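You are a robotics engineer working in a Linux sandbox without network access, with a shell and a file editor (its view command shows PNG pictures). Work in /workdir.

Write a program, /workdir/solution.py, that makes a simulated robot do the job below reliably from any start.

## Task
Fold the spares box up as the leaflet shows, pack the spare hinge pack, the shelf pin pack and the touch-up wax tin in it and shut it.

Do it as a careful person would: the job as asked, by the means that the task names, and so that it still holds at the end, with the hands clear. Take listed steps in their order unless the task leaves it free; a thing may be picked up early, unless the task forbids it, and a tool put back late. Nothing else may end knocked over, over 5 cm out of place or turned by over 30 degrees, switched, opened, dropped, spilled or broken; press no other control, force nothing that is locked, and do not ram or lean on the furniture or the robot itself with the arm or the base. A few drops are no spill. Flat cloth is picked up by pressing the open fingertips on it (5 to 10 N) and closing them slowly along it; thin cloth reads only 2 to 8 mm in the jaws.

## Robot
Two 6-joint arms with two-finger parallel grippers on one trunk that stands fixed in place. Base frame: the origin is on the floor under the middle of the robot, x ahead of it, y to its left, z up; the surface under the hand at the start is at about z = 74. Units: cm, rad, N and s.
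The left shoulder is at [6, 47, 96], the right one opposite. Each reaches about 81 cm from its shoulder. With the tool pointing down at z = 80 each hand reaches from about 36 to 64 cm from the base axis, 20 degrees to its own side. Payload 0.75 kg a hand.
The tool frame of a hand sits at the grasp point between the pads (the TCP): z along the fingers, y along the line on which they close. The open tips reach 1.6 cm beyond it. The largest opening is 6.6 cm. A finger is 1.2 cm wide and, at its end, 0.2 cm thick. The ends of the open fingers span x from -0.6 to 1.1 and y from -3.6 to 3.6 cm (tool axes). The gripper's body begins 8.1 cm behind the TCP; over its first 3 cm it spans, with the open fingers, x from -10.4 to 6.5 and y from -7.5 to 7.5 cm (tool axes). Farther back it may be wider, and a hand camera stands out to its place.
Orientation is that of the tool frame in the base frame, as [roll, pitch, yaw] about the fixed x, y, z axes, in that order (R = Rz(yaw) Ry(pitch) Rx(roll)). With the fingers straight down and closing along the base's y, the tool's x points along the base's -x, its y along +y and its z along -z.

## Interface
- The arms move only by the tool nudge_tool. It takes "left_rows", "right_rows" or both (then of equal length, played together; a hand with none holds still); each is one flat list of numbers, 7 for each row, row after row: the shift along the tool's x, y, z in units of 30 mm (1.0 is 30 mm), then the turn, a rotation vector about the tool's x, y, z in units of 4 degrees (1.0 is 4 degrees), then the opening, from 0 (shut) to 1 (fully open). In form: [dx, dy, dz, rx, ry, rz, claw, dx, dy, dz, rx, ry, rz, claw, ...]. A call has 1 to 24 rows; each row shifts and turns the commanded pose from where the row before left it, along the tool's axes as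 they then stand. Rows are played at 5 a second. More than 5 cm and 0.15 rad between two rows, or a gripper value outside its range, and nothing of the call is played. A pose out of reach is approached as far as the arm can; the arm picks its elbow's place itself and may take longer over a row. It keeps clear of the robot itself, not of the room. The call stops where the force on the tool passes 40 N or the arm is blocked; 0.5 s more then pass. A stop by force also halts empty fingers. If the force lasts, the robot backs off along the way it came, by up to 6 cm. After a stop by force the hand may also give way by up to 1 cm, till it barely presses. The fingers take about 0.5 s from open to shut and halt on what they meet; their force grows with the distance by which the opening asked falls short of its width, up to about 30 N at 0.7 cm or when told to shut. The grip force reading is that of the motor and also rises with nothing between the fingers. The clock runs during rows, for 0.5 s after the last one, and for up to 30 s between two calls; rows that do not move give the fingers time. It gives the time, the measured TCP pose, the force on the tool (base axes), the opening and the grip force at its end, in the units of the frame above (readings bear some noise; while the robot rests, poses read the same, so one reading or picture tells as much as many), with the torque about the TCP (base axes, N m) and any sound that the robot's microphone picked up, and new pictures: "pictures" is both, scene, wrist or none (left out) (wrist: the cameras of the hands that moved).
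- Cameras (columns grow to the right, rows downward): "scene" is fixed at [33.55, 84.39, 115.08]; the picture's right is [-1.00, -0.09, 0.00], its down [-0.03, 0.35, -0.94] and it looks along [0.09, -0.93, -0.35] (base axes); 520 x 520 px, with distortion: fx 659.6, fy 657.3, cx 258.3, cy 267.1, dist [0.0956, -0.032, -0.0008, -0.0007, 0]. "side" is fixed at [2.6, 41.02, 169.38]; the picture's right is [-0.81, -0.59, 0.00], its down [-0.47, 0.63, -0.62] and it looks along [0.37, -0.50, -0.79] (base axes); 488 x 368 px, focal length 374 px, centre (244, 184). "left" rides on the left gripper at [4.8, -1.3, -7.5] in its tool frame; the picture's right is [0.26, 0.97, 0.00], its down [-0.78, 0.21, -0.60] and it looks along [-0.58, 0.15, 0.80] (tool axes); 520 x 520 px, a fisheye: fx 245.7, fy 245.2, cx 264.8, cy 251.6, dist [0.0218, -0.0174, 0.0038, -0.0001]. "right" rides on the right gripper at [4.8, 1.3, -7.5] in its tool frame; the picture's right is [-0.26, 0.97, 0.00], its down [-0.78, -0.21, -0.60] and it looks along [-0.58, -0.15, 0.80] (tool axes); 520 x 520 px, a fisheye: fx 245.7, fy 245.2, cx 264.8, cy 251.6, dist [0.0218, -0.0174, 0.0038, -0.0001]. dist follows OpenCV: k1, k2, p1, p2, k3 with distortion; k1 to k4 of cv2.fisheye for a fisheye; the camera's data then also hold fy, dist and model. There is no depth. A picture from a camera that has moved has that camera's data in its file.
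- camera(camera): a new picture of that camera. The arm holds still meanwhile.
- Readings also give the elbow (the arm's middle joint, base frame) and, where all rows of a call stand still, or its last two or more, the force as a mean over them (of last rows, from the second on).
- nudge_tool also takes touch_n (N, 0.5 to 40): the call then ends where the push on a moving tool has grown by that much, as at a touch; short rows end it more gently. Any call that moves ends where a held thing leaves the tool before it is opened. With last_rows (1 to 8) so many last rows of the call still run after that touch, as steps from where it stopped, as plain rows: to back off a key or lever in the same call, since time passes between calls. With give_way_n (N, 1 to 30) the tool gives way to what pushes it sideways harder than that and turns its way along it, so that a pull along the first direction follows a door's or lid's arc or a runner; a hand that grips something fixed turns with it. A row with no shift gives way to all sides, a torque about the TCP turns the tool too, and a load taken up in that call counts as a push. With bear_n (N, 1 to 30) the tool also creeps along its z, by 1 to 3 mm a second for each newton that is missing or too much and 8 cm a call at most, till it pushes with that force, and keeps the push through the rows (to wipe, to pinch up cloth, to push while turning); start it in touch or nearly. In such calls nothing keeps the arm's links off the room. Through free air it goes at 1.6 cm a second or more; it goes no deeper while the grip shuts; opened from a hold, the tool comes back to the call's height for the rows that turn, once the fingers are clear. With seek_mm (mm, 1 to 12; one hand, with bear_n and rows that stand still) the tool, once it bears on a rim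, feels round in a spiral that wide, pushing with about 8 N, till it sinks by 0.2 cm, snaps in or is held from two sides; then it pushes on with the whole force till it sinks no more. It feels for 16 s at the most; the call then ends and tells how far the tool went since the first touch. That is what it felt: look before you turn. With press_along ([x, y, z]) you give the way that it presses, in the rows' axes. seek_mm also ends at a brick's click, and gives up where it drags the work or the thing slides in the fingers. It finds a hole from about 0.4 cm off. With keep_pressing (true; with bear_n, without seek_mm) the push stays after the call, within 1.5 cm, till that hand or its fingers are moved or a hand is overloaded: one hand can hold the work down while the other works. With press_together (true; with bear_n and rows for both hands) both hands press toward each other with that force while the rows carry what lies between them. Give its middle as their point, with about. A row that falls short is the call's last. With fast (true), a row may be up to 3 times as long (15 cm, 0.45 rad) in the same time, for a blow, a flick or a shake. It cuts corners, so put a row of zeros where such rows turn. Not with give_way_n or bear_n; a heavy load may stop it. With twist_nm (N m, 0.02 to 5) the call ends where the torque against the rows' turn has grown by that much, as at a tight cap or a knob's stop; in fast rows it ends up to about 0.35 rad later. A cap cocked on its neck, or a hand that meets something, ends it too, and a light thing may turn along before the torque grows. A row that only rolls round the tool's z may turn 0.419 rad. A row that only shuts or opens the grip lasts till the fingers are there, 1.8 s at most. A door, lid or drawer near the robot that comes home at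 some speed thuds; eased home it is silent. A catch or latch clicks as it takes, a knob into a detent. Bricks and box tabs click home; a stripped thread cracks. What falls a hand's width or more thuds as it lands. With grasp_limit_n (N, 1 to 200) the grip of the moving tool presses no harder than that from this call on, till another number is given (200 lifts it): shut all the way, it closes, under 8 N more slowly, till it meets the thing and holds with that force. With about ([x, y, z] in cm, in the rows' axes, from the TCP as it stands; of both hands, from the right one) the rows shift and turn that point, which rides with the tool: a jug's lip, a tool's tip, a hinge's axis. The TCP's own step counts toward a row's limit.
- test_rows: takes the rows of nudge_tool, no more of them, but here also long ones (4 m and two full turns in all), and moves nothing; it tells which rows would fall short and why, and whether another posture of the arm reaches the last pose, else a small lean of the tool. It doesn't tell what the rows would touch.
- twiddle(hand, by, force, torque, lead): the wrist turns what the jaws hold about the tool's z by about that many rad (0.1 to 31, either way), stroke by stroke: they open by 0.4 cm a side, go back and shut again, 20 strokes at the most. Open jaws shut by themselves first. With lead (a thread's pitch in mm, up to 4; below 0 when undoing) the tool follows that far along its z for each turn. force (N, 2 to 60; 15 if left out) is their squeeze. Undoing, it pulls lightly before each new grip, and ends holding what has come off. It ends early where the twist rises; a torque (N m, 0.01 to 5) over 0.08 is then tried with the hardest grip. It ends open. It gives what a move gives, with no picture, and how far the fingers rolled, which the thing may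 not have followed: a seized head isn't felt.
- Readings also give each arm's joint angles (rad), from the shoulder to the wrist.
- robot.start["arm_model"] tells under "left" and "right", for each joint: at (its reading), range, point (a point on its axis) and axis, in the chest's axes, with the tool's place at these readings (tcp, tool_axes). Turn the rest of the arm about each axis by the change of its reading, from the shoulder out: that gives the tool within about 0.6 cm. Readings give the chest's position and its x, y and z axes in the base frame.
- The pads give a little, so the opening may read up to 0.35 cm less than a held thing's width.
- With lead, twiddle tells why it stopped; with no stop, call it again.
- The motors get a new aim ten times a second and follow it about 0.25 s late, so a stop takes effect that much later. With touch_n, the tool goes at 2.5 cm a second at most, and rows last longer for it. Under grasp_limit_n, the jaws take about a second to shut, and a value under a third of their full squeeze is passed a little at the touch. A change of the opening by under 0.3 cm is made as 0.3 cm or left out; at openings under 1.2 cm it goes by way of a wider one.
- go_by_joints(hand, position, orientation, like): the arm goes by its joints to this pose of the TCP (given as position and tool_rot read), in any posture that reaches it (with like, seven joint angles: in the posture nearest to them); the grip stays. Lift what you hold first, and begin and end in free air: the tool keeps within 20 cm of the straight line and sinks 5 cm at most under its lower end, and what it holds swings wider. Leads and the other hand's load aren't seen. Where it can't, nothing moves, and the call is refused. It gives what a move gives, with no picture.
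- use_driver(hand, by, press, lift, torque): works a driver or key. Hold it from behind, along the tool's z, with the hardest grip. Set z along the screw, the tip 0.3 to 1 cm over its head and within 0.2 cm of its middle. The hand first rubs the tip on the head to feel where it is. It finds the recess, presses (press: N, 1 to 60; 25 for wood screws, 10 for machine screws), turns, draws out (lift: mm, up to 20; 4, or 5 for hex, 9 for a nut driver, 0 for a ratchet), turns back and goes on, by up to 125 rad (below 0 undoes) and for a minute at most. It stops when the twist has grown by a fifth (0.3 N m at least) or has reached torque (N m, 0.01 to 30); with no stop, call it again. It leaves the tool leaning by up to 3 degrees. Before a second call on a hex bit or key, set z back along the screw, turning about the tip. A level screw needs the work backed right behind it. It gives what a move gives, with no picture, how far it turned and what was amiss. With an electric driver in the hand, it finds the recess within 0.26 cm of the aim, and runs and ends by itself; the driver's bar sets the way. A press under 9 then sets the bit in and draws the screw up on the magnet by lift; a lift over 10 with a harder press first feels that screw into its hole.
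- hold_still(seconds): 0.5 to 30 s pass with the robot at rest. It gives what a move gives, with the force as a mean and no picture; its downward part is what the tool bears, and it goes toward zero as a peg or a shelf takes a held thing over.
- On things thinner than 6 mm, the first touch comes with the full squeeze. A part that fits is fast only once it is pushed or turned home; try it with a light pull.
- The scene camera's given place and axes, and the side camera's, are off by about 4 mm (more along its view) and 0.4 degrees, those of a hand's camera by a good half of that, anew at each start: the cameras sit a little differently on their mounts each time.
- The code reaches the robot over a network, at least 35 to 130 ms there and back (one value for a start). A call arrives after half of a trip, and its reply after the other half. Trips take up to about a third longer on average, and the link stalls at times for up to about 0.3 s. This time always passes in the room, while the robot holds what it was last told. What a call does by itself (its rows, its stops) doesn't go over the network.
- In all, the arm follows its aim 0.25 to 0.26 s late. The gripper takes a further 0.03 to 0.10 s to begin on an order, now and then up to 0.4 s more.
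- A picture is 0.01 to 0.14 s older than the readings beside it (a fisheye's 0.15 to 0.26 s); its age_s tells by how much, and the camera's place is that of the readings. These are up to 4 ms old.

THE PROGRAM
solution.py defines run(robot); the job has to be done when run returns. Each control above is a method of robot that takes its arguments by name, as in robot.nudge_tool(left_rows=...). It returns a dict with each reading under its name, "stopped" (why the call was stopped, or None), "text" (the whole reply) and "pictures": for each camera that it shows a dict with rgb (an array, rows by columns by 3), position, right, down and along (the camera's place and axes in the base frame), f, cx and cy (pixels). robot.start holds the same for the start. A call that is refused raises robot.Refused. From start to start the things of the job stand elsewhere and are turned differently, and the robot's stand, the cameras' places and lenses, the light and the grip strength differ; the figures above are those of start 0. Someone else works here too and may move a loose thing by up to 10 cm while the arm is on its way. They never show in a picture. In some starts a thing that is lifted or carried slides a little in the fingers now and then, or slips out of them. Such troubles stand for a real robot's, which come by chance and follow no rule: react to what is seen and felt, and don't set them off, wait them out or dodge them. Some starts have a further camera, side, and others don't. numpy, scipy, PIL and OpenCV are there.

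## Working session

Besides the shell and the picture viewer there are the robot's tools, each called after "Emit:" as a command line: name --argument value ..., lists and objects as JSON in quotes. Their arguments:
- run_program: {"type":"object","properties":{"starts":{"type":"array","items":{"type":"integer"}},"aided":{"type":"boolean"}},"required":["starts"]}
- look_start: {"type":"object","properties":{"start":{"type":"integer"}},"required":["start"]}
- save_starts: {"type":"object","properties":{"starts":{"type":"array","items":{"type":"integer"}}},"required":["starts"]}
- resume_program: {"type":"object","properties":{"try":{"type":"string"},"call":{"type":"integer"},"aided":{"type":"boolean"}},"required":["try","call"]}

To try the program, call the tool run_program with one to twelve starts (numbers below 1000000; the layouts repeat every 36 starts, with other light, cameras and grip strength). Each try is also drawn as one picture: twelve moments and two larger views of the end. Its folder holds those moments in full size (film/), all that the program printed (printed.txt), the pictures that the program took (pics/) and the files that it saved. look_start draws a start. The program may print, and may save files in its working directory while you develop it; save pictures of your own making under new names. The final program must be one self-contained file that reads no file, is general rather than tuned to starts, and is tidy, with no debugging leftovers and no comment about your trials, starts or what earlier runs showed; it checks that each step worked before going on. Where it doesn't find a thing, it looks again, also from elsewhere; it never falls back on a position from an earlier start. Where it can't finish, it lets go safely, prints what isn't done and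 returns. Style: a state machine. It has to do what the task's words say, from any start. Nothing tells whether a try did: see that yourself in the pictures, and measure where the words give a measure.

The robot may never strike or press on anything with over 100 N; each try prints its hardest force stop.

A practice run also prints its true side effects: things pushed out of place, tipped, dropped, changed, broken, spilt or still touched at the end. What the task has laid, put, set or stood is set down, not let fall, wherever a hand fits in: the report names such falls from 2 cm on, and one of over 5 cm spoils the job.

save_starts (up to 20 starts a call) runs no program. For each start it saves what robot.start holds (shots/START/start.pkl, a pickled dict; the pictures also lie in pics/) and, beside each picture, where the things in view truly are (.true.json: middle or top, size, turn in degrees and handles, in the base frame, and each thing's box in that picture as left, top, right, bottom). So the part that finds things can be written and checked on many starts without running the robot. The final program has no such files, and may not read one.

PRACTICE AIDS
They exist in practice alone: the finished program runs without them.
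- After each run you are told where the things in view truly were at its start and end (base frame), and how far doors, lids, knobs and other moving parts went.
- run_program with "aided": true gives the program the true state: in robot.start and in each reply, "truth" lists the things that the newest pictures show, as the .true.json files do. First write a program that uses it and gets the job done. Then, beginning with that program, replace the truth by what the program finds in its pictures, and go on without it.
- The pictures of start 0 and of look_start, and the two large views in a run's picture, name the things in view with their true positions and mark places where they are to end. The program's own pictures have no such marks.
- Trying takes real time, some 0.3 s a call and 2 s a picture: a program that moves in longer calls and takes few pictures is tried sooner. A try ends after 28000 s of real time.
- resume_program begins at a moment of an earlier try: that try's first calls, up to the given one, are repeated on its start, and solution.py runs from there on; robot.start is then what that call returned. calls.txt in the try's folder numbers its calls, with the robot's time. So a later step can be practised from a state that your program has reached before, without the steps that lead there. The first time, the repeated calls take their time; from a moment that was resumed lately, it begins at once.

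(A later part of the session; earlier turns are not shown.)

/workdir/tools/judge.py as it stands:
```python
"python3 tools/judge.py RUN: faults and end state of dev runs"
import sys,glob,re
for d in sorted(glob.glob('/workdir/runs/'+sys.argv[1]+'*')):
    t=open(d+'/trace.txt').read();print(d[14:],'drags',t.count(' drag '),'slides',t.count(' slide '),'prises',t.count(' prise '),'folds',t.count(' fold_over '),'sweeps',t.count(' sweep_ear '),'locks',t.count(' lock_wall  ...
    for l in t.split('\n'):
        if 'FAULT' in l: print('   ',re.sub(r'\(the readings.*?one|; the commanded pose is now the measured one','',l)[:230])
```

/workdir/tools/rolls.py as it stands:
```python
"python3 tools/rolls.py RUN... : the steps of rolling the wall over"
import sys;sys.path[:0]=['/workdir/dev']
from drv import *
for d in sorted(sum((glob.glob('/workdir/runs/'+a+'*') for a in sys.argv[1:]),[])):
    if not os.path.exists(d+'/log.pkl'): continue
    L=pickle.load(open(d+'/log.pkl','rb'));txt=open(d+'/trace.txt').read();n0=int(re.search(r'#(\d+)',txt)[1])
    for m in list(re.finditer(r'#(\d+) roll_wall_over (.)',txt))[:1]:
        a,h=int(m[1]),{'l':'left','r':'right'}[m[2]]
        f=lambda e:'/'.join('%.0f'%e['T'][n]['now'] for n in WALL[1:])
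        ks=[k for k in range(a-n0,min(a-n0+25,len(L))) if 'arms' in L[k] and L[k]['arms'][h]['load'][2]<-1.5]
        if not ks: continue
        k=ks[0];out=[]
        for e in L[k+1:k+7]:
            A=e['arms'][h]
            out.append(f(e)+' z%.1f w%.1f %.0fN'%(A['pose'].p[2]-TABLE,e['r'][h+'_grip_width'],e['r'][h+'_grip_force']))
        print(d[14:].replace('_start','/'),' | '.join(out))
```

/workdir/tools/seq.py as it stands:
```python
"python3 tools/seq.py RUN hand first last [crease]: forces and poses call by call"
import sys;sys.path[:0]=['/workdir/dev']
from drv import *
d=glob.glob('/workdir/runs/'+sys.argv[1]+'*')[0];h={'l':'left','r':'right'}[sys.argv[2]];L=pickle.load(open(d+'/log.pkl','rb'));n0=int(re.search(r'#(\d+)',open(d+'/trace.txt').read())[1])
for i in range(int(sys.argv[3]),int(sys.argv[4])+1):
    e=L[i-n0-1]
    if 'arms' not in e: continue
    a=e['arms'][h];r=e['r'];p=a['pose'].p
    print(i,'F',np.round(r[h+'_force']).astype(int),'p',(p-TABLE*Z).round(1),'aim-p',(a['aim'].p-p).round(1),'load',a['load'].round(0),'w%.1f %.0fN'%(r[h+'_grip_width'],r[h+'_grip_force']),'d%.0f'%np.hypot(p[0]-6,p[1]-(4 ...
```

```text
truly, parts that move: spares box left front ear turns from 90 (shut) to 0 (open) degrees: -0 at the start, -59.7 to 143.3 on the way, 89.6 at the end; spares box wall top turns from 90 (shut) to 0 (open) degrees: -0 at the start, -0 to 107.9 on the way, 84 at the end; spares box front wall turns from 90 (shut) to 0 (open) degrees: -0 at the start, -0.6 to 90.5 on the way, 89.5 at the end; spares box inner wall turns from 90 (shut) to 0 (open) degrees: -0 at the start, -0 to 109.8 on the way, 95.2 at the end; spares box left side turns from 90 (shut) to 0 (open) degrees: 0 at the start, 0 to 155.1 on the way, 89.7 at the end; spares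 box left lid wing turns from 90 (shut) to 0 (open) degrees: 0 at the start, 0 to 153.6 on the way, 91.2 at the end; spares box left back ear turns from 90 (shut) to 0 (open) degrees: 0 at the start, -59.6 to 143.7 on the way, 89.5 at the end; spares box lid turns from 90 (shut) to 0 (open) degrees: 0 at the start, -1.6 to 94.6 on the way, 94.6 at the end
END 863 126 gap -2

start 114: the program ran to its end; ended at 2023 s after 922 calls; force stops 0; side effects: none; picture: runs/105_start114/film.png
truly, at the start (base frame, cm): spares box middle [40.1, -3.1, 74.1], turned 17.0 degrees; spare hinge pack middle [52.4, -29.7, 75.2], turned 24.0 degrees; spares box inside top [40.1, -2.9, 74.3], turned 17.0 degrees; shelf pin pack middle [44.9, -39.8, 75.1], turned -51.0 degrees; touch-up wax tin middle [44.0, 44.4, 75.2], turned -38.0 degrees; spares box back wall middle [36.9, 7.8, 74.1], turned to -0.0 degrees (shut 90.0, open 0.0); spares box left front ear middle [31.6, -17.4, 74.1], turned to -0.0 degrees (shut 90.0, open 0.0); spares box lid middle [33.8, 18.1, 74.1], turned to 0.0 degrees (shut 90.0, open 0.0); spares box left lid wing middle [23.0, 15.3, 74.1], turned to 0.0 degrees (shut 90.0, open 0.0); spares box left back ear middle [25.2, 4.2, 74.1], turned to 0.0 degrees (shut 90.0, open 0.0); spares box left side middle [28.3, -6.6, 74.1], turned to 0.0 degrees (shut 90.0, open 0.0); spares box front wall middle [43.4, -13.9, 74.1], turned to -0.0 degrees (shut 90.0, open 0.0); spares box wall top middle [44.2, -16.8, 74.1], turned to -0.0 degrees (shut 90.0, open 0.0); spares box inner wall middle [45.1, -19.6, 74.1], turned to -0.0 degrees (shut 90.0, open 0.0); spares box right lid wing middle [44.5, 21.7, 74.1], turned to 0.0 degrees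 (shut 90.0, open 0.0); spares box right back ear middle [48.7, 11.2, 74.1], turned to 0.0 degrees (shut 90.0, open 0.0)
truly, at the end (base frame, cm): spares box middle [38.2, -7.6, 74.1], turned -3.0 degrees; spare hinge pack middle [42.0, -7.7, 75.5], turned 87.0 degrees; spares box inside top [38.2, -7.4, 74.3], turned -3.0 degrees; shelf pin pack middle [34.2, -10.8, 75.4], turned 88.0 degrees; touch-up wax tin middle [34.8, -3.7, 75.5], turned -126.0 degrees; spares box wall top middle [37.7, -15.9, 79.5], turned to 82.1 degrees (shut 90.0, open 0.0); spares box left front ear middle [31.0, -15.5, 76.8], turned to 89.6 degrees (shut 90.0, open 0.0); spares box front wall middle [37.7, -16.2, 76.8], turned to 89.5 degrees (shut 90.0, open 0.0); spares box inner wall middle [37.7, -15.5, 76.9], turned to 97.0 degrees (shut 90.0, open 0.0); spares box lid flap middle [37.8, -15.1, 76.9], turned to 86.4 degrees (shut 90.0, open 0.0); spares box right front ear middle [44.4, -16.3, 76.8], turned to 89.6 degrees (shut 90.0, open 0.0); spares box lid middle [38.3, -6.9, 79.3], turned to 93.4 degrees (shut 90.0, open 0.0); spares box left side middle [28.6, -7.0, 76.8], turned to 89.5 degrees (shut 90.0, open 0.0); spares box left lid wing middle [29.1, -6.6, 77.2], turned to 92.4 degrees (shut 90.0, open 0.0); spares box right lid wing middle [47.3, -7.7, 77.2], turned to 93.3 degrees (shut 90.0, open 0.0); spares box right side middle [47.9, -8.2, 76.8], turned to 89.5 degrees (shut 90.0, open 0.0)
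truly, parts that move: spares box back wall turns from 90 (shut) to 0 (open) degrees: -0 at the start, -0.4 to 90.5 on the way, 87.7 at the end; spares box left front ear turns from 90 (shut) to 0 (open) degrees: -0 at the start, -58.8 to 143.1 on the way, 89.6 at the end; spares box lid turns from 90 (shut) to 0 (open) degrees: 0 at the start, -1.6 to 93.4 on the way, 93.4 at the end; spares box left lid wing turns from 90 (shut) to 0 (open) degrees: 0 at the start, 0 to 155.2 on the way, 92.4 at the end; spares box left back ear turns from 90 (shut) to 0 (open) degrees: 0 at the start, -58.7 to 142.3 on the way, 89.5 at the end; spares box left side turns from 90 (shut) to 0 (open) degrees: 0 at the start, 0 to 154.8 on the way, 89.5 at the end; spares box front wall turns from 90 (shut) to 0 (open) degrees: -0 at the start, -1.4 to 89.9 on the way, 89.5 at the end; spares box wall top turns from 90 (shut) to 0 (open) degrees: -0 at the start, -0 to 100.5 on the way, 82.1 at the end
END 922 134 gap -1

start 115: the program ran to its end; ended at 1947 s after 914 calls; force stops 0; side effects: none; picture: runs/105_start115/film.png
truly, at the start (base frame, cm): spares box middle [34.6, -13.9, 74.1], turned -22.0 degrees; spare hinge pack middle [56.7, -31.4, 75.2], turned 109.0 degrees; spares box inside top [34.7, -13.7, 74.3], turned -22.0 degrees; shelf pin pack middle [42.3, -39.5, 75.1], turned 160.0 degrees; touch-up wax tin middle [48.3, 37.5, 75.2], turned 95.0 degrees; spares box left lid wing middle [32.5, 11.2, 74.1], turned to 0.0 degrees (shut 90.0, open 0.0); spares box left back ear middle [27.4, 1.1, 74.1], turned to 0.0 degrees (shut 90.0, open 0.0); spares box back wall middle [38.8, -3.4, 74.1], turned to -0.0 degrees (shut 90.0,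 open 0.0); spares box lid middle [42.8, 6.7, 74.1], turned to 0.0 degrees (shut 90.0, open 0.0); spares box lid flap middle [46.6, 16.3, 74.1], turned to 0.0 degrees (shut 90.0, open 0.0); spares box left side middle [23.2, -9.3, 74.1], turned to 0.0 degrees (shut 90.0, open 0.0); spares box right lid wing middle [53.4, 2.8, 74.1], turned to 0.0 degrees (shut 90.0, open 0.0); spares box right back ear middle [50.2, -8.0, 74.1], turned to 0.0 degrees (shut 90.0, open 0.0); spares box right front ear middle [41.9, -28.9, 74.1], turned to -0.0 degrees (shut 90.0, open 0.0); spares box front wall middle [30.4, -24.4, 74.1], turned to -0.0 degrees (shut 90.0, open 0.0); spares box wall top middle [29.3, -27.2, 74.1], turned to -0.0 degrees (shut 90.0, open 0.0)
truly, at the end (base frame, cm): spares box middle [37.7, -4.8, 74.1], turned 0.0 degrees; spare hinge pack middle [41.3, -5.0, 75.5], turned -90.0 degrees; spares box inside top [37.7, -4.7, 74.3], turned 0.0 degrees; shelf pin pack middle [33.8, -8.2, 75.4], turned -89.0 degrees; touch-up wax tin middle [33.7, -1.0, 75.5], turned 29.0 degrees; spares box wall top middle [37.7, -13.2, 79.5], turned to 81.7 degrees (shut 90.0, open 0.0); spares box left front ear middle [31.0, -13.2, 76.8], turned to 89.6 degrees (shut 90.0, open 0.0); spares box front wall middle [37.7, -13.5, 76.8], turned to 89.5 degrees (shut 90.0, open 0.0); spares box inner wall middle [37.7, -12.8, 76.9], turned to 97.4 degrees (shut 90.0, open 0.0); spares box lid flap middle [37.7, -12.4, 76.7], turned to 85.9 degrees (shut 90.0, open 0.0); spares box right front ear middle [44.5, -13.2, 76.8], turned to 89.6 degrees (shut 90.0, open 0.0); spares box left side middle [28.0, -4.9, 76.8], turned to 89.5 degrees (shut 90.0, open 0.0); spares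 box left lid wing middle [28.5, -4.5, 77.1], turned to 90.3 degrees (shut 90.0, open 0.0); spares box lid middle [37.7, -4.1, 79.2], turned to 94.0 degrees (shut 90.0, open 0.0); spares box left back ear middle [30.9, 3.5, 76.8], turned to 89.5 degrees (shut 90.0, open 0.0); spares box back wall middle [37.7, 3.9, 76.8], turned to 87.8 degrees (shut 90.0, open 0.0)
truly, parts that move: spares box left lid wing turns from 90 (shut) to 0 (open) degrees: 0 at the start, 0 to 151.4 on the way, 90.3 at the end; spares box left back ear turns from 90 (shut) to 0 (open) degrees: 0 at the start, -50.3 to 143.1 on the way, 89.5 at the end; spares box back wall turns from 90 (shut) to 0 (open) degrees: -0 at the start, -0.1 to 90.5 on the way, 87.8 at the end; spares box lid turns from 90 (shut) to 0 (open) degrees: 0 at the start, -2.2 to 94 on the way, 94 at the end; spares box lid flap turns from 90 (shut) to 0 (open) degrees: 0 at the start, -12.3 to 128.2 on the way, 85.9 at the end; spares box left side turns from 90 (shut) to 0 (open) degrees: 0 at the start, 0 to 152.3 on the way, 89.5 at the end; spares box right lid wing turns from 90 (shut) to 0 (open) degrees: 0 at the start, 0 to 152.2 on the way, 90.2 at the end; spares box right back ear turns from 90 (shut) to 0 (open) degrees: 0 at the start, -67.8 to 149.3 on the way, 89.5 at the end
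pack: stopped in row 5 (right hand): the held thing left the tool; the commanded pose is now the measured one
END 914 135 gap -1

start 116: the program ran to its end; ended at 2021 s after 920 calls; force stops 0; side effects: none; picture: runs/105_start116/film.png
truly, at the start (base frame, cm): spares box middle [46.5, 1.7, 74.1], turned -6.0 degrees; spare hinge pack middle [51.1, -41.1, 75.2], turned 150.0 degrees; spares box inside top [46.5, 1.9, 74.3], turned -6.0 degrees; shelf pin pack middle [29.6, -24.0, 75.1], turned 142.0 degrees; touch-up wax tin middle [33.1, 43.2, 75.2], turned 168.0 degrees; spares box left back ear middle [35.4, 14.2, 74.1], turned to 0.0 degrees (shut 90.0, open 0.0); spares box left side middle [34.2, 3.0, 74.1], turned to 0.0 degrees (shut 90.0, open 0.0); spares box back wall middle [47.6, 13.0, 74.1], turned to -0.0 degrees (shut 90.0, open 0.0); spares box left lid wing middle [37.5, 25.2, 74.1], turned to 0.0 degrees (shut 90.0, open 0.0); spares box left front ear middle [33.1, -8.2, 74.1], turned to -0.0 degrees (shut 90.0, open 0.0); spares box inner wall middle [44.7, -15.4, 74.1], turned to -0.0 degrees (shut 90.0, open 0.0); spares box wall top middle [45.0, -12.5, 74.1], turned to -0.0 degrees (shut 90.0, open 0.0); spares box lid middle [48.7, 23.7, 74.1], turned to 0.0 degrees (shut 90.0, open 0.0); spares box front wall middle [45.3, -9.6, 74.1], turned to -0.0 degrees (shut 90.0, open 0.0); spares box right back ear middle [59.8, 11.7, 74.1], turned to 0.0 degrees (shut 90.0, open 0.0); spares box right side middle [58.7, 0.5, 74.1], turned to 0.0 degrees (shut 90.0, open 0.0)
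truly, at the end (base frame, cm): spares box middle [38.5, -7.0, 74.1], turned -5.0 degrees; spare hinge pack middle [42.2, -7.4, 75.5], turned -95.0 degrees; spares box inside top [38.5, -6.8, 74.3], turned -5.0 degrees; shelf pin pack middle [34.4, -10.2, 75.4], turned -94.0 degrees; touch-up wax tin middle [34.8, -2.9, 75.5], turned 105.0 degrees; spares box wall top middle [37.8, -15.3, 79.5], turned to 79.7 degrees (shut 90.0, open 0.0); spares box left front ear middle [31.1, -14.7, 76.8], turned to 89.6 degrees (shut 90.0, open 0.0); spares box front wall middle [37.7, -15.7, 76.8], turned to 89.6 degrees (shut 90.0, open 0.0); spares box inner wall middle [37.8, -15.0, 77.0], turned to 99.4 degrees (shut 90.0, open 0.0); spares box lid flap middle [37.8, -14.5, 76.7], turned to 85.8 degrees (shut 90.0, open 0.0); spares box right front ear middle [44.5, -15.9, 76.8], turned to 89.6 degrees (shut 90.0, open 0.0); spares box lid middle [38.6, -6.3, 79.2], turned to 94.0 degrees (shut 90.0, open 0.0); spares box left side middle [28.9, -6.1, 76.8], turned to 89.6 degrees (shut 90.0, open 0.0); spares box left lid wing middle [29.4, -5.7, 77.1], turned to 90.0 degrees (shut 90.0, open 0.0); spares box right side middle [48.2, -7.9, 76.8], turned to 89.6 degrees (shut 90.0, open 0.0); spares box right lid wing middle [47.7, -7.4, 77.1], turned to 91.4 degrees (shut 90.0, open 0.0)
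truly, parts that move: spares box left back ear turns from 90 (shut) to 0 (open) degrees: 0 at the start, -62.3 to 146.6 on the way, 89.5 at the end; spares box left side turns from 90 (shut) to 0 (open) degrees: 0 at the start, 0 to 155.9 on the way, 89.6 at the end; spares box back wall turns from 90 (shut) to 0 (open) degrees: -0 at the start, -0.2 to 90.5 on the way, 87.7 at the end; spares box left lid wing turns from 90 (shut) to 0 (open) degrees: 0 at the start, 0 to 151.8 on the way, 90 at the end; spares box left front ear turns from 90 (shut) to 0 (open) degrees: -0 at the start, -62.4 to 142 on the way, 89.6 at the end; spares box inner wall turns from 90 (shut) to 0 (open) degrees: -0 at the start, -0 to 109.9 on the way, 99.4 at the end; spares box wall top turns from 90 (shut) to 0 (open) degrees: -0 at the start, -0 to 95.3 on the way, 79.7 at the end; spares box lid turns from 90 (shut) to 0 (open) degrees: 0 at the start, -2.1 to 94 on the way, 94 at the end
END 920 136 gap -2

start 117: the program ran to its end; ended at 2003 s after 910 calls; force stops 0; side effects: none; picture: runs/105_start117/film.png
truly, at the start (base frame, cm): spares box middle [44.3, -9.1, 74.1], turned 7.0 degrees; spare hinge pack middle [33.2, -31.2, 75.2], turned 90.0 degrees; spares box inside top [44.3, -9.0, 74.3], turned 7.0 degrees; shelf pin pack middle [60.0, -34.9, 75.1], turned -12.0 degrees; touch-up wax tin middle [47.9, 37.9, 75.2], turned -25.0 degrees; spares box left lid wing middle [30.4, 11.8, 74.1], turned to 0.0 degrees (shut 90.0, open 0.0); spares box left back ear middle [30.7, 0.5, 74.1], turned to 0.0 degrees (shut 90.0, open 0.0); spares box lid middle [41.6, 12.8, 74.1], turned to 0.0 degrees (shut 90.0, open 0.0); spares box back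 wall middle [42.9, 2.1, 74.1], turned to -0.0 degrees (shut 90.0, open 0.0); spares box left front ear middle [33.5, -21.8, 74.1], turned to -0.0 degrees (shut 90.0, open 0.0); spares box front wall middle [45.7, -20.4, 74.1], turned to -0.0 degrees (shut 90.0, open 0.0); spares box wall top middle [46.1, -23.4, 74.1], turned to -0.0 degrees (shut 90.0, open 0.0); spares box inner wall middle [46.5, -26.3, 74.1], turned to -0.0 degrees (shut 90.0, open 0.0); spares box lid flap middle [40.3, 23.1, 74.1], turned to 0.0 degrees (shut 90.0, open 0.0); spares box left side middle [32.1, -10.7, 74.1], turned to 0.0 degrees (shut 90.0, open 0.0); spares box right lid wing middle [52.7, 14.5, 74.1], turned to 0.0 degrees (shut 90.0, open 0.0)
truly, at the end (base frame, cm): spares box middle [38.5, -5.2, 74.1], turned -1.0 degrees; spare hinge pack middle [42.1, -5.2, 75.5], turned -91.0 degrees; spares box inside top [38.5, -5.1, 74.3], turned -1.0 degrees; shelf pin pack middle [34.7, -8.6, 75.4], turned 89.0 degrees; touch-up wax tin middle [34.7, -1.4, 75.5], turned -97.0 degrees; spares box wall top middle [38.4, -13.6, 79.5], turned to 82.7 degrees (shut 90.0, open 0.0); spares box left front ear middle [31.7, -13.5, 76.8], turned to 89.6 degrees (shut 90.0, open 0.0); spares box front wall middle [38.4, -13.9, 76.8], turned to 89.5 degrees (shut 90.0, open 0.0); spares box inner wall middle [38.4, -13.2, 76.9], turned to 96.5 degrees (shut 90.0, open 0.0); spares box lid flap middle [38.4, -12.8, 76.7], turned to 85.7 degrees (shut 90.0, open 0.0); spares box right front ear middle [45.1, -13.7, 76.8], turned to 89.6 degrees (shut 90.0, open 0.0); spares box left side middle [28.8, -5.1, 76.8], turned to 89.6 degrees (shut 90.0, open 0.0); spares box left lid wing middle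 [29.4, -4.7, 77.1], turned to 93.3 degrees (shut 90.0, open 0.0); spares box lid middle [38.5, -4.5, 79.2], turned to 94.1 degrees (shut 90.0, open 0.0); spares box left back ear middle [31.9, 3.2, 76.8], turned to 89.5 degrees (shut 90.0, open 0.0); spares box back wall middle [38.6, 3.5, 76.8], turned to 87.8 degrees (shut 90.0, open 0.0)
truly, parts that move: spares box left lid wing turns from 90 (shut) to 0 (open) degrees: 0 at the start, 0 to 156.6 on the way, 93.3 at the end; spares box left back ear turns from 90 (shut) to 0 (open) degrees: 0 at the start, -46.5 to 146 on the way, 89.5 at the end; spares box lid turns from 90 (shut) to 0 (open) degrees: 0 at the start, -2.1 to 94.1 on the way, 94.1 at the end; spares box back wall turns from 90 (shut) to 0 (open) degrees: -0 at the start, -0.3 to 90.5 on the way, 87.8 at the end; spares box left front ear turns from 90 (shut) to 0 (open) degrees: -0 at the start, -46.5 to 140.5 on the way, 89.6 at the end; spares box front wall turns from 90 (shut) to 0 (open) degrees: -0 at the start, -1.6 to 89.8 on the way, 89.5 at the end; spares box wall top turns from 90 (shut) to 0 (open) degrees: -0 at the start, -0 to 105.8 on the way, 82.7 at the end; spares box inner wall turns from 90 (shut) to 0 (open) degrees: -0 at the start, -0 to 100.3 on the way, 96.5 at the end
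END 910 132 gap -2

start 118: the program ran to its end; ended at 1995 s after 908 calls; force stops 0; side effects: none; picture: runs/105_start118/film.png
truly, at the start (base frame, cm): spares box middle [44.3, -11.0, 74.1], turned 19.0 degrees; spare hinge pack middle [67.2, -35.3, 75.2], turned -145.0 degrees; spares box inside top [44.2, -10.9, 74.3], turned 19.0 degrees; shelf pin pack middle [40.3, -42.6, 75.1], turned 70.0 degrees; touch-up wax tin middle [52.2, 31.3, 75.2], turned -49.0 degrees; spares box left front ear middle [36.4, -25.7, 74.1], turned to -0.0 degrees (shut 90.0, open 0.0); spares box back wall middle [40.5, -0.4, 74.1], turned to -0.0 degrees (shut 90.0, open 0.0); spares box lid middle [36.9, 9.8, 74.1], turned to 0.0 degrees (shut 90.0, open 0.0); spares box left back ear middle [28.9, -4.5, 74.1], turned to 0.0 degrees (shut 90.0, open 0.0); spares box left lid wing middle [26.2, 6.4, 74.1], turned to 0.0 degrees (shut 90.0, open 0.0); spares box inner wall middle [50.0, -27.3, 74.1], turned to -0.0 degrees (shut 90.0, open 0.0); spares box wall top middle [49.0, -24.5, 74.1], turned to -0.0 degrees (shut 90.0, open 0.0); spares box left side middle [32.6, -15.1, 74.1], turned to 0.0 degrees (shut 90.0, open 0.0); spares box front wall middle [48.0, -21.7, 74.1], turned to -0.0 degrees (shut 90.0, open 0.0); spares box right lid wing middle [47.4, 13.9, 74.1], turned to 0.0 degrees (shut 90.0, open 0.0); spares box right back ear middle [52.1, 3.7, 74.1], turned to 0.0 degrees (shut 90.0, open 0.0)
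truly, at the end (base frame, cm): spares box middle [38.1, -7.6, 74.1], turned -4.0 degrees; spare hinge pack middle [41.8, -7.9, 75.5], turned -94.0 degrees; spares box inside top [38.1, -7.4, 74.3], turned -4.0 degrees; shelf pin pack middle [34.0, -10.8, 75.4], turned 86.0 degrees; touch-up wax tin middle [34.5, -3.5, 75.5], turned -39.0 degrees; spares box wall top middle [37.6, -15.9, 79.5], turned to 83.5 degrees (shut 90.0, open 0.0); spares box left front ear middle [30.8, -15.4, 76.8], turned to 89.6 degrees (shut 90.0, open 0.0); spares box front wall middle [37.5, -16.2, 76.8], turned to 89.5 degrees (shut 90.0, open 0.0); spares box inner wall middle [37.6, -15.5, 76.9], turned to 95.6 degrees (shut 90.0, open 0.0); spares box lid flap middle [37.6, -15.1, 76.8], turned to 85.9 degrees (shut 90.0, open 0.0); spares box right front ear middle [44.3, -16.3, 76.8], turned to 89.6 degrees (shut 90.0, open 0.0); spares box lid middle [38.2, -6.8, 79.2], turned to 93.9 degrees (shut 90.0, open 0.0); spares box left side middle [28.5, -6.9, 76.8], turned to 89.7 degrees (shut 90.0, open 0.0); spares box left lid wing middle [29.1, -6.5, 77.2], turned to 93.5 degrees (shut 90.0, open 0.0); spares box right lid wing middle [47.3, -7.7, 77.2], turned to 90.6 degrees (shut 90.0, open 0.0); spares box right side middle [47.8, -8.2, 76.8], turned to 89.5 degrees (shut 90.0, open 0.0)
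truly, parts that move: spares box left front ear turns from 90 (shut) to 0 (open) degrees: -0 at the start, -58.3 to 144.9 on the way, 89.6 at the end; spares box back wall turns from 90 (shut) to 0 (open) degrees: -0 at the start, -0.4 to 90.5 on the way, 87.7 at the end; spares box lid turns from 90 (shut) to 0 (open) degrees: 0 at the start, -1.6 to 93.9 on the way, 93.9 at the end; spares box left back ear turns from 90 (shut) to 0 (open) degrees: 0 at the start, -58.3 to 145 on the way, 89.5 at the end; spares box left lid wing turns from 90 (shut) to 0 (open) degrees: 0 at the start, 0 to 157.6 on the way, 93.5 at the end; spares box inner wall turns from 90 (shut) to 0 (open) degrees: -0 at the start, -0 to 108.4 on the way, 95.6 at the end; spares box wall top turns from 90 (shut) to 0 (open) degrees: -0 at the start, -0 to 105.4 on the way, 83.5 at the end; spares box left side turns from 90 (shut) to 0 (open) degrees: 0 at the start, 0 to 154.7 on the way, 89.7 at the end
END 908 136 gap 0

start 119: the program ran to its end; ended at 1993 s after 948 calls; force stops 0; side effects: none; picture: runs/105_start119/film.png
truly, at the start (base frame, cm): spares box middle [38.6, -20.7, 74.1], turned 32.0 degrees; spare hinge pack middle [33.2, -43.0, 75.2], turned 150.0 degrees; spares box inside top [38.5, -20.5, 74.3], turned 32.0 degrees; shelf pin pack middle [38.9, -53.3, 75.1], turned 82.0 degrees; touch-up wax tin middle [29.4, 23.5, 75.2], turned 34.0 degrees; spares box lid middle [26.7, -2.0, 74.1], turned to 0.0 degrees (shut 90.0, open 0.0); spares box back wall middle [32.5, -11.1, 74.1], turned to -0.0 degrees (shut 90.0, open 0.0); spares box right lid wing middle [36.0, 4.3, 74.1], turned to 0.0 degrees (shut 90.0, open 0.0); spares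 box lid flap middle [21.2, 6.7, 74.1], turned to 0.0 degrees (shut 90.0, open 0.0); spares box left lid wing middle [17.0, -7.7, 74.1], turned to 0.0 degrees (shut 90.0, open 0.0); spares box right back ear middle [42.9, -4.6, 74.1], turned to 0.0 degrees (shut 90.0, open 0.0); spares box left back ear middle [22.2, -17.8, 74.1], turned to 0.0 degrees (shut 90.0, open 0.0); spares box left front ear middle [34.2, -36.8, 74.1], turned to -0.0 degrees (shut 90.0, open 0.0); spares box left side middle [28.2, -27.3, 74.1], turned to 0.0 degrees (shut 90.0, open 0.0); spares box right side middle [49.0, -14.1, 74.1], turned to 0.0 degrees (shut 90.0, open 0.0); spares box front wall middle [44.7, -30.2, 74.1], turned to -0.0 degrees (shut 90.0, open 0.0)
truly, at the end (base frame, cm): spares box middle [38.9, -4.1, 74.1], turned 1.0 degrees; spare hinge pack middle [42.5, -3.7, 75.5], turned -89.0 degrees; spares box inside top [38.9, -3.9, 74.3], turned 1.0 degrees; shelf pin pack middle [35.3, -7.8, 75.4], turned -88.0 degrees; touch-up wax tin middle [34.9, -0.6, 75.5], turned -68.0 degrees; spares box wall top middle [39.1, -12.5, 79.5], turned to 81.9 degrees (shut 90.0, open 0.0); spares box left front ear middle [32.4, -12.6, 76.8], turned to 89.6 degrees (shut 90.0, open 0.0); spares box front wall middle [39.1, -12.8, 76.8], turned to 89.5 degrees (shut 90.0, open 0.0); spares box inner wall middle [39.1, -12.1, 76.9], turned to 97.2 degrees (shut 90.0, open 0.0); spares box lid flap middle [39.1, -11.6, 76.9], turned to 86.3 degrees (shut 90.0, open 0.0); spares box right front ear middle [45.8, -12.3, 76.8], turned to 89.6 degrees (shut 90.0, open 0.0); spares box left side middle [29.2, -4.3, 76.8], turned to 89.5 degrees (shut 90.0, open 0.0); spares box left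 lid wing middle [29.8, -3.9, 77.2], turned to 92.8 degrees (shut 90.0, open 0.0); spares box lid middle [38.9, -3.4, 79.3], turned to 93.6 degrees (shut 90.0, open 0.0); spares box left back ear middle [32.0, 4.1, 76.8], turned to 89.6 degrees (shut 90.0, open 0.0); spares box back wall middle [38.7, 4.7, 76.8], turned to 87.7 degrees (shut 90.0, open 0.0)
truly, parts that move: spares box lid turns from 90 (shut) to 0 (open) degrees: 0 at the start, -2.1 to 93.6 on the way, 93.6 at the end; spares box back wall turns from 90 (shut) to 0 (open) degrees: -0 at the start, -0.6 to 90.5 on the way, 87.7 at the end; spares box right lid wing turns from 90 (shut) to 0 (open) degrees: 0 at the start, 0 to 152.9 on the way, 90.8 at the end; spares box lid flap turns from 90 (shut) to 0 (open) degrees: 0 at the start, -13.7 to 123 on the way, 86.3 at the end; spares box left lid wing turns from 90 (shut) to 0 (open) degrees: 0 at the start, 0 to 156.1 on the way, 92.8 at the end; spares box right back ear turns from 90 (shut) to 0 (open) degrees: 0 at the start, -22.8 to 143.4 on the way, 89.6 at the end; spares box left back ear turns from 90 (shut) to 0 (open) degrees: 0 at the start, -34.1 to 142.5 on the way, 89.6 at the end; spares box left front ear turns from 90 (shut) to 0 (open) degrees: -0 at the start, -34.2 to 141 on the way, 89.6 at the end
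END 948 140 gap -1
```

```bash
cd /workdir; python3 tools/judge.py 105; python3 tools/cracks.py 105 | cut -c1-180; python3 tools/rolls.py 105 | cut -c1-180
```

```text
105_start108 drags 1 slides 5 prises 13 folds 6 sweeps 4 locks 0
105_start109 drags 3 slides 13 prises 11 folds 6 sweeps 4 locks 0
105_start110 drags 0 slides 8 prises 10 folds 6 sweeps 4 locks 1
105_start111 drags 2 slides 3 prises 10 folds 5 sweeps 4 locks 3
    #543 FAULT stopped in row 7 (right hand): the force on the tool passed its limit at 62 N (the readings are from after the stop); the commanded pose is now the me ['front_wall:249', 'perform:44', 'perform:225', 'lock_wall:240', 'go
105_start112 drags 0 slides 4 prises 16 folds 5 sweeps 4 locks 1
    #556 FAULT no free way for the right hand to [38. 17. 83.] ['back_wall:259', 'prise_up:155', 'strip:134', '__enter__:141', 'holding:233', 'perform:44', 'perform:216', 'travel:136', 'route:131']
105_start113 drags 2 slides 4 prises 10 folds 5 sweeps 4 locks 1
105_start114 drags 2 slides 4 prises 13 folds 7 sweeps 4 locks 0
105_start115 drags 1 slides 6 prises 11 folds 5 sweeps 4 locks 1
    #751 FAULT stopped in row 5 (right hand): the held thing left the tool ['pack:309', 'stow:297', 'carry:476', 'play:260', 'play:375']
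105_start116 drags 3 slides 4 prises 11 folds 5 sweeps 4 locks 1
105_start117 drags 2 slides 4 prises 11 folds 7 sweeps 4 locks 0
105_start118 drags 3 slides 5 prises 10 folds 6 sweeps 4 locks 0
105_start119 drags 1 slides 6 prises 11 folds 6 sweeps 4 locks 1
105/108 u0.2 56/9/14 [-0.2 -0.6 -0.3] w0.4 | 26/78/11 [-0.3 -0.  -0.4] w0.3 | 12/106/25 [-0.3 -0.1 -0.2] w0.3 | 22/62/16 [-0.2 -0.2  0.1] w6.6
105/109 u0.2 41/26/7 [-0.1  0.8 -0.1] w0.2 | 25/78/9 [-0.1  0.1 -0.3] w0.2 | 17/110/11 [-0.1 -0.2 -0.5] w0.2 | 26/65/7 [-0.   0.1 -0.1] w6.6
105/110 u0.5 53/12/16 [ 0.2 -0.3 -0.2] w0.4 | 28/81/12 [ 0.1 -0.1 -0.4] w0.7 | 14/104/25 [ 0.1  0.1 -0.2] w0.3 | 24/62/16 [ 0.2  0.  -0. ] w6.6
105/111 u0.3 44/25/9 [-0.3  0.4 -0.1] w0.2 | 26/74/14 [-0.3  0.2 -0.3] w0.2 | 16/96/25 [-0.3 -0.  -0.4] w0.3 | 25/59/13 [-0.2  0.1 -0.1] w6.5
105/112 u-0.0 48/15/18 [-0.2  0.2 -0.1] w0.4 | 23/76/18 [-0.2  0.3 -0.2] w0.3 | 12/95/39 [-0.2  0.1 -0.1] w0.4 | 22/56/27 [ 0.  -0.   0.1] w6.6
105/113 u-0.6 52/10/19 [-0.1 -0.3  0. ] w0.4 | 28/82/15 [-0.2 -0.2 -0.3] w1.0 | 10/107/26 [-0.2  0.1 -0. ] w0.3 | 20/63/15 [-0.2  0.1  0.3] w6.6
105/114 u0.2 44/18/18 [-0.2  0.4  0.1] w0.4 | 25/78/13 [-0.3  0.1 -0.3] w0.3 | 13/100/31 [-0.2  0.1 -0.2] w0.3 | 22/59/25 [0.1 0.  0.1] w6.6
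105/115 u0.8 51/15/13 [-0.  -0.1 -0.2] w0.3 | 23/82/11 [-0.2  0.3 -0.1] w0.2 | 14/100/28 [-0.2  0.1 -0.3] w0.3 | 24/60/17 [0.2 0.1 0. ] w6.6
105/116 u-0.1 44/14/21 [-0.2  0.6  0. ] w0.4 | 26/76/15 [-0.3  0.1 -0.3] w0.3 | 13/94/38 [-0.3  0.1 -0.3] w0.3 | 23/56/27 [-0.1 -0.  -0.1] w6.6
105/117 u0.5 48/19/12 [ 0.   0.  -0.2] w0.3 | 27/81/11 [ 0.1 -0.  -0.2] w0.4 | 15/104/23 [ 0.   0.  -0.3] w0.3 | 24/62/15 [-0.1  0.1 -0. ] w6.6
105/118 u0.4 53/9/18 [-0.2 -0.2 -0.2] w0.4 | 30/79/13 [-0.2 -0.2 -0.4] w0.7 | 12/104/27 [-0.3  0.2 -0.1] w0.3 | 22/62/18 [-0.1 -0.3  0.3] w6.6
105/119 u0.2 53/10/18 [-0.5 -0.4 -0.1] w0.4 | 29/81/14 [-0.5 -0.3 -0.4] w0.8 | 11/105/27 [-0.6  0.  -0.1] w0.3 | 21/62/17 [-0.4 -0.2  0.5] w6.6
105/108 98/46 z2.6 w3.1 2N | 98/58 z0.8 w3.1 1N | 95/65 z0.8 w2.5 20N | 75/96 z0.9 w1.6 26N | 75/106 z0.9 w0.8 26N | 81/98 z0.8 w2.5 0N
105/109 98/43 z2.9 w3.1 1N | 98/58 z1.1 w3.1 1N | 95/65 z1.1 w2.4 20N | 86/79 z1.2 w2.0 27N | 78/91 z1.2 w1.7 25N | 75/106 z1.2 w0.9 20N
105/110 98/48 z2.5 w2.9 2N | 98/59 z0.9 w2.9 2N | 91/72 z0.9 w2.4 26N | 70/104 z0.9 w1.3 26N | 71/109 z1.0 w0.8 20N | 70/109 z0.9 w2.5 0N
105/111 98/44 z2.9 w3.0 1N | 97/57 z1.2 w3.0 1N | 96/64 z1.1 w2.5 13N | 85/80 z1.1 w2.0 18N | 82/84 z1.1 w1.9 20N | 71/104 z1.2 w1.3 21N
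105/112 88/59 z2.5 w3.0 1N | 94/62 z0.9 w3.0 1N | 91/72 z0.8 w2.4 13N | 70/108 z1.0 w1.0 25N | 71/110 z1.0 w0.8 21N | 70/109 z1.0 w2.5 0N
105/113 98/52 z2.3 w2.8 2N | 97/61 z0.4 w2.8 1N | 86/78 z0.4 w2.3 12N | 70/110 z0.4 w0.8 30N | 70/110 z0.4 w0.8 30N | 70/109 z0.4 w2.5 0N
105/114 92/55 z2.4 w3.1 0N | 95/62 z0.7 w3.1 1N | 88/76 z0.5 w2.3 13N | 71/109 z0.6 w0.8 25N | 71/109 z0.6 w0.8 24N | 80/99 z0.6 w2.5 0N
105/115 97/48 z2.7 w3.0 1N | 97/61 z0.7 w3.0 1N | 90/72 z0.6 w2.4 16N | 71/110 z0.8 w0.8 31N | 71/110 z0.8 w0.8 30N | 70/109 z0.8 w2.5 0N
105/116 92/57 z2.5 w2.8 2N | 94/62 z0.7 w3.1 1N | 85/80 z0.6 w2.2 10N | 70/110 z0.6 w0.8 26N | 70/110 z0.7 w0.8 27N | 70/109 z0.6 w2.5 0N
105/117 97/44 z2.8 w3.1 2N | 98/58 z1.2 w2.9 2N | 96/65 z1.0 w2.4 15N | 80/88 z1.1 w1.8 24N | 75/96 z1.2 w1.6 18N | 80/100 z1.1 w0.9 14N
105/118 98/50 z2.5 w2.8 2N | 98/60 z0.8 w2.9 2N | 93/68 z0.7 w2.5 28N | 73/100 z0.7 w1.4 27N | 72/108 z0.8 w0.8 28N | 81/98 z0.9 w2.5 0N
105/119 97/49 z2.5 w3.0 2N | 97/59 z0.8 w3.0 2N | 88/75 z0.6 w2.4 15N | 71/109 z0.7 w0.8 16N | 71/109 z0.6 w0.8 17N | 70/109 z0.5 w2.5 0N
```

```bash
cd /workdir; sed -n '/== front_wall/,/== back_wall/p' runs/105_start111/trace.txt | cut -c1-130; python3 tools/seq.py 105_start111 r 518 545 "front wall" "wall top" "inner wall" | cut -c1-140; sed -n '/== back_wall/,/== lid_flaps/p' runs/105_start112/trace.txt | cut -c1-150
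```

```text
== front_wall #462 t=970 top=0/14 in=27/12? ns=90/90 nfe=85/83 nbe=86/86 fs=89/88? ffe=89/87 fbe=87/87 @38.0,-3.8,0 e-0.1,-0.1,0
#462 press l
#472 lift_front_wall r
#485   look r 1p q0.67 fw=35/33 top=4/18 in=25/13 @38.2,-3.9,-0 e0.1,0.1,-0
#485 break_wall_top r
#501   look r 2p q0.86 fw=26/25 in=13/13 @38.2,-3.8,-0 e0.1,0.2,-0
#501 roll_wall_over r
#508   look r 1p q0.84  @38.2,-3.8,-0 e0.1,0.2,-0
#524 lock_wall r
#534 lock_wall r
#540   look r 1p q0.57 fw=89/52 top=80/54 in=100/63 @38.2,-6.6,-1 e0.3,-2.5,0
#543 FAULT stopped in row 7 (right hand): the force on the tool passed its limit at 62 N (the readings are from after the stop); t
== recover #543 t=1123 fw=89/53 top=80/56 in=100/64 ns=89/90 nfe=90/94 nbe=87/86 fs=89/90 ffe=90/94 fbe=87/87 @38.2,-6.6,-1 e0.2,-
#553   look l 1p q0.91  @38.2,-4.1,-0 e0.2,-0.1,-0
== front_wall #553 t=1138 fw=50/52? top=78/55? in=44/64 ns=91/90 nfe=90/87 nbe=85/86 fs=90/89 ffe=90/91 fbe=85/87 @38.2,-4.1,-0 e0
#553 press l
#560 roll_wall_over r
#575 lock_wall r
#594   look r 2p q0.86 fw=91/90 @38.2,-3.9,-0 e0.1,0.2,-0
== back_wall #594 t=1223 fw=91/90 top=80/79 in=100/100 ns=91/90 nfe=90/90 nbe=85/86 fs=90/89 ffe=90/90 fbe=86/87 @38.2,-3.9,-0 e0.
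518 F [10 12  0] p [ 38.2 -11.4   1.1] aim-p [ 0.  -0.  -0.4] load [0. 0. 0.] w2.5 13N d48 89 96 64 
519 F [10 13  0] p [ 38.1 -11.6   1.1] aim-p [ 0.1 -0.5 -0.4] load [0. 0. 0.] w2.0 18N d48 89 85 80 
520 F [10 13  0] p [ 38.1 -11.7   1.1] aim-p [ 0.1 -0.4 -0.4] load [0. 0. 0.] w1.9 20N d48 89 82 84 
521 F [-2 -1 16] p [ 37.9 -12.1   1.2] aim-p [ 0.3 -0.  -0.4] load [0. 0. 0.] w1.3 21N d47 90 71 104 
522 F [-1  0 14] p [ 37.8 -12.3   1.1] aim-p [ 0.4  0.2 -0.4] load [0. 0. 0.] w0.8 21N d47 90 72 109 
523 F [-3 -4  3] p [ 37.8 -12.4   0.6] aim-p [0.4 0.4 0.1] load [0. 0. 0.] w2.5 0N d47 90 70 108 
524 F [ 1  3 -8] p [ 38.3 -12.1   8.8] aim-p [-0.1  0.  -0.1] load [0. 0. 0.] w2.5 0N d48 90 70 108 
525 F [ 2  1 -6] p [ 38.3 -12.1   9.2] aim-p [-0.1  0.  -0.2] load [0. 0. 0.] w5.0 0N d48 90 70 108 
526 F [ 1  1 -6] p [ 38.3 -12.1   9.3] aim-p [-0.1 -0.  -0.3] load [0. 0. 0.] w5.0 0N d48 90 70 108 
528 F [ 9 11 -3] p [ 38.1 -12.3   9.1] aim-p [ 0.   0.1 -0.1] load [0. 0. 0.] w5.0 0N d47 90 70 108 
529 F [1 2 5] p [ 38.  -12.3   3.2] aim-p [ 0.1  0.2 -0.2] load [0. 0. 0.] w5.0 0N d47 90 70 108 
530 F [-4 -1  5] p [ 38.  -12.3   3. ] aim-p [ 0.1  0.1 -0. ] load [0. 0. 0.] w0.9 23N d47 90 69 109 
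531 F [ -9 -13   2] p [ 38.1 -12.3   3. ] aim-p [ 0.   0.2 -0. ] load [0. 0. 0.] w1.2 23N d47 90 70 110 
532 F [12 12 -7] p [ 38.2 -12.2   3. ] aim-p [0.  0.1 0. ] load [0. 0. 0.] w0.8 23N d47 90 62 118 
533 F [-1 -2 -1] p [ 38.2 -12.2   3. ] aim-p [0.  0.1 0. ] load [0. 0. 0.] w3.0 1N d47 88 64 92 
534 F [ 1  2 -6] p [ 38.2 -12.3  10. ] aim-p [ 0.   0.2 -0. ] load [0. 0. 0.] w3.0 0N d47 52 54 63 
535 F [1 0 3] p [ 38.  -12.4   8.9] aim-p [0.1 0.2 0.1] load [0. 0. 0.] w5.0 0N d47 52 54 63 
536 F [1 0 4] p [ 38.  -12.4   8.8] aim-p [0.2 0.2 0.2] load [0. 0. 0.] w5.0 0N d47 52 54 63 
538 F [ 2  5 -3] p [38.5 -6.7 17.5] aim-p [ 0.2  0.2 -0. ] load [0. 0. 0.] w6.6 0N d52 52 54 63 
539 F [ 3  5 -3] p [38.5 -6.7 17.5] aim-p [ 0.2  0.2 -0. ] load [0. 0. 0.] w6.6 0N d52 52 54 63 
541 F [0 0 3] p [ 38.  -15.1   9.2] aim-p [ 0.1  0.2 -0.2] load [0. 0. 0.] w5.0 0N d45 52 54 63 
542 F [0 0 3] p [ 38.  -15.1   9.2] aim-p [ 0.1  0.2 -0.2] load [0. 0. 0.] w5.0 0N d45 52 54 63 
543 F [-2 -3  2] p [ 38.1 -14.9   5.4] aim-p [0. 0. 0.] load [0. 0. 0.] w4.9 0N d45 53 56 64 stopped in row 7 (
544 F [ 4  3 -6] p [ 38.3 -15.    5.7] aim-p [-0.1  0.1 -0.3] load [0. 0. 0.] w6.6 0N d45 52 55 64 
545 F [ 2  1 -6] p [ 38.5 -14.7  13.1] aim-p [-0.4 -0.3 -0.7] load [0. 0. 0.] w6.6 0N d46 52 55 64 
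== back_wall #503 t=1064 fw=90/90 top=80/79 in=100/100 ns=90/90 nfe=90/90 nbe=86/85 fs=89/89 ffe=90/90 fbe=87/87 @38.2,-3.8,0 e-0.1,-0.2,-1
#503 prise l flap
#522   look l 1p q0.85 flap=2/0? @38.2,-3.3,1 e-0.1,-0.2,-0
#522 prise l flap
#540   look l 1p q0.87 flap=3/1? @38.3,-2.9,1 e-0.0,-0.3,-0
#540 prise l flap
#556 press r
#556 FAULT no free way for the right hand to [38. 17. 83.] ['back_wall:259', 'prise_up:155', 'strip:134', '__enter__:141', 'holding:233', 'perform:44'
== recover #556 t=1167 fw=90/90? top=79/79 in=100/100? flap=19/22 ns=90/90 nfe=90/90 nbe=85/85 fs=90/89 ffe=90/90? fbe=87/86 @38.3,-2.9,1 e1.1,0.9,2
#565   look l 1p q0.85  @37.2,-4.1,-2 e-0.0,-0.3,-1
== back_wall #565 t=1182 fw=91/90? top=79/79 in=100/100 flap=18/22 ns=90/90 nfe=90/90? nbe=85/85 fs=89/89 ffe=90/90? fbe=86/86 @37.2,-4.1,-2 e-0.0,-0.
#565 press r
#575 raise_back_wall l
#592   look l 1p q0.86 lid=0/-0? flap=20/20 @37.3,-3.8,-1 e0.1,-0.2,-0
== lid_flaps #594 t=1258 fw=91/90 top=79/80 in=100/100 bw=2/3? flap=20/20 ns=91/90 nfe=90/90 nbe=85/85 fs=89/89 ffe=90/90 fbe=86/87 @37.3,-3.8,-1 e0.1
```

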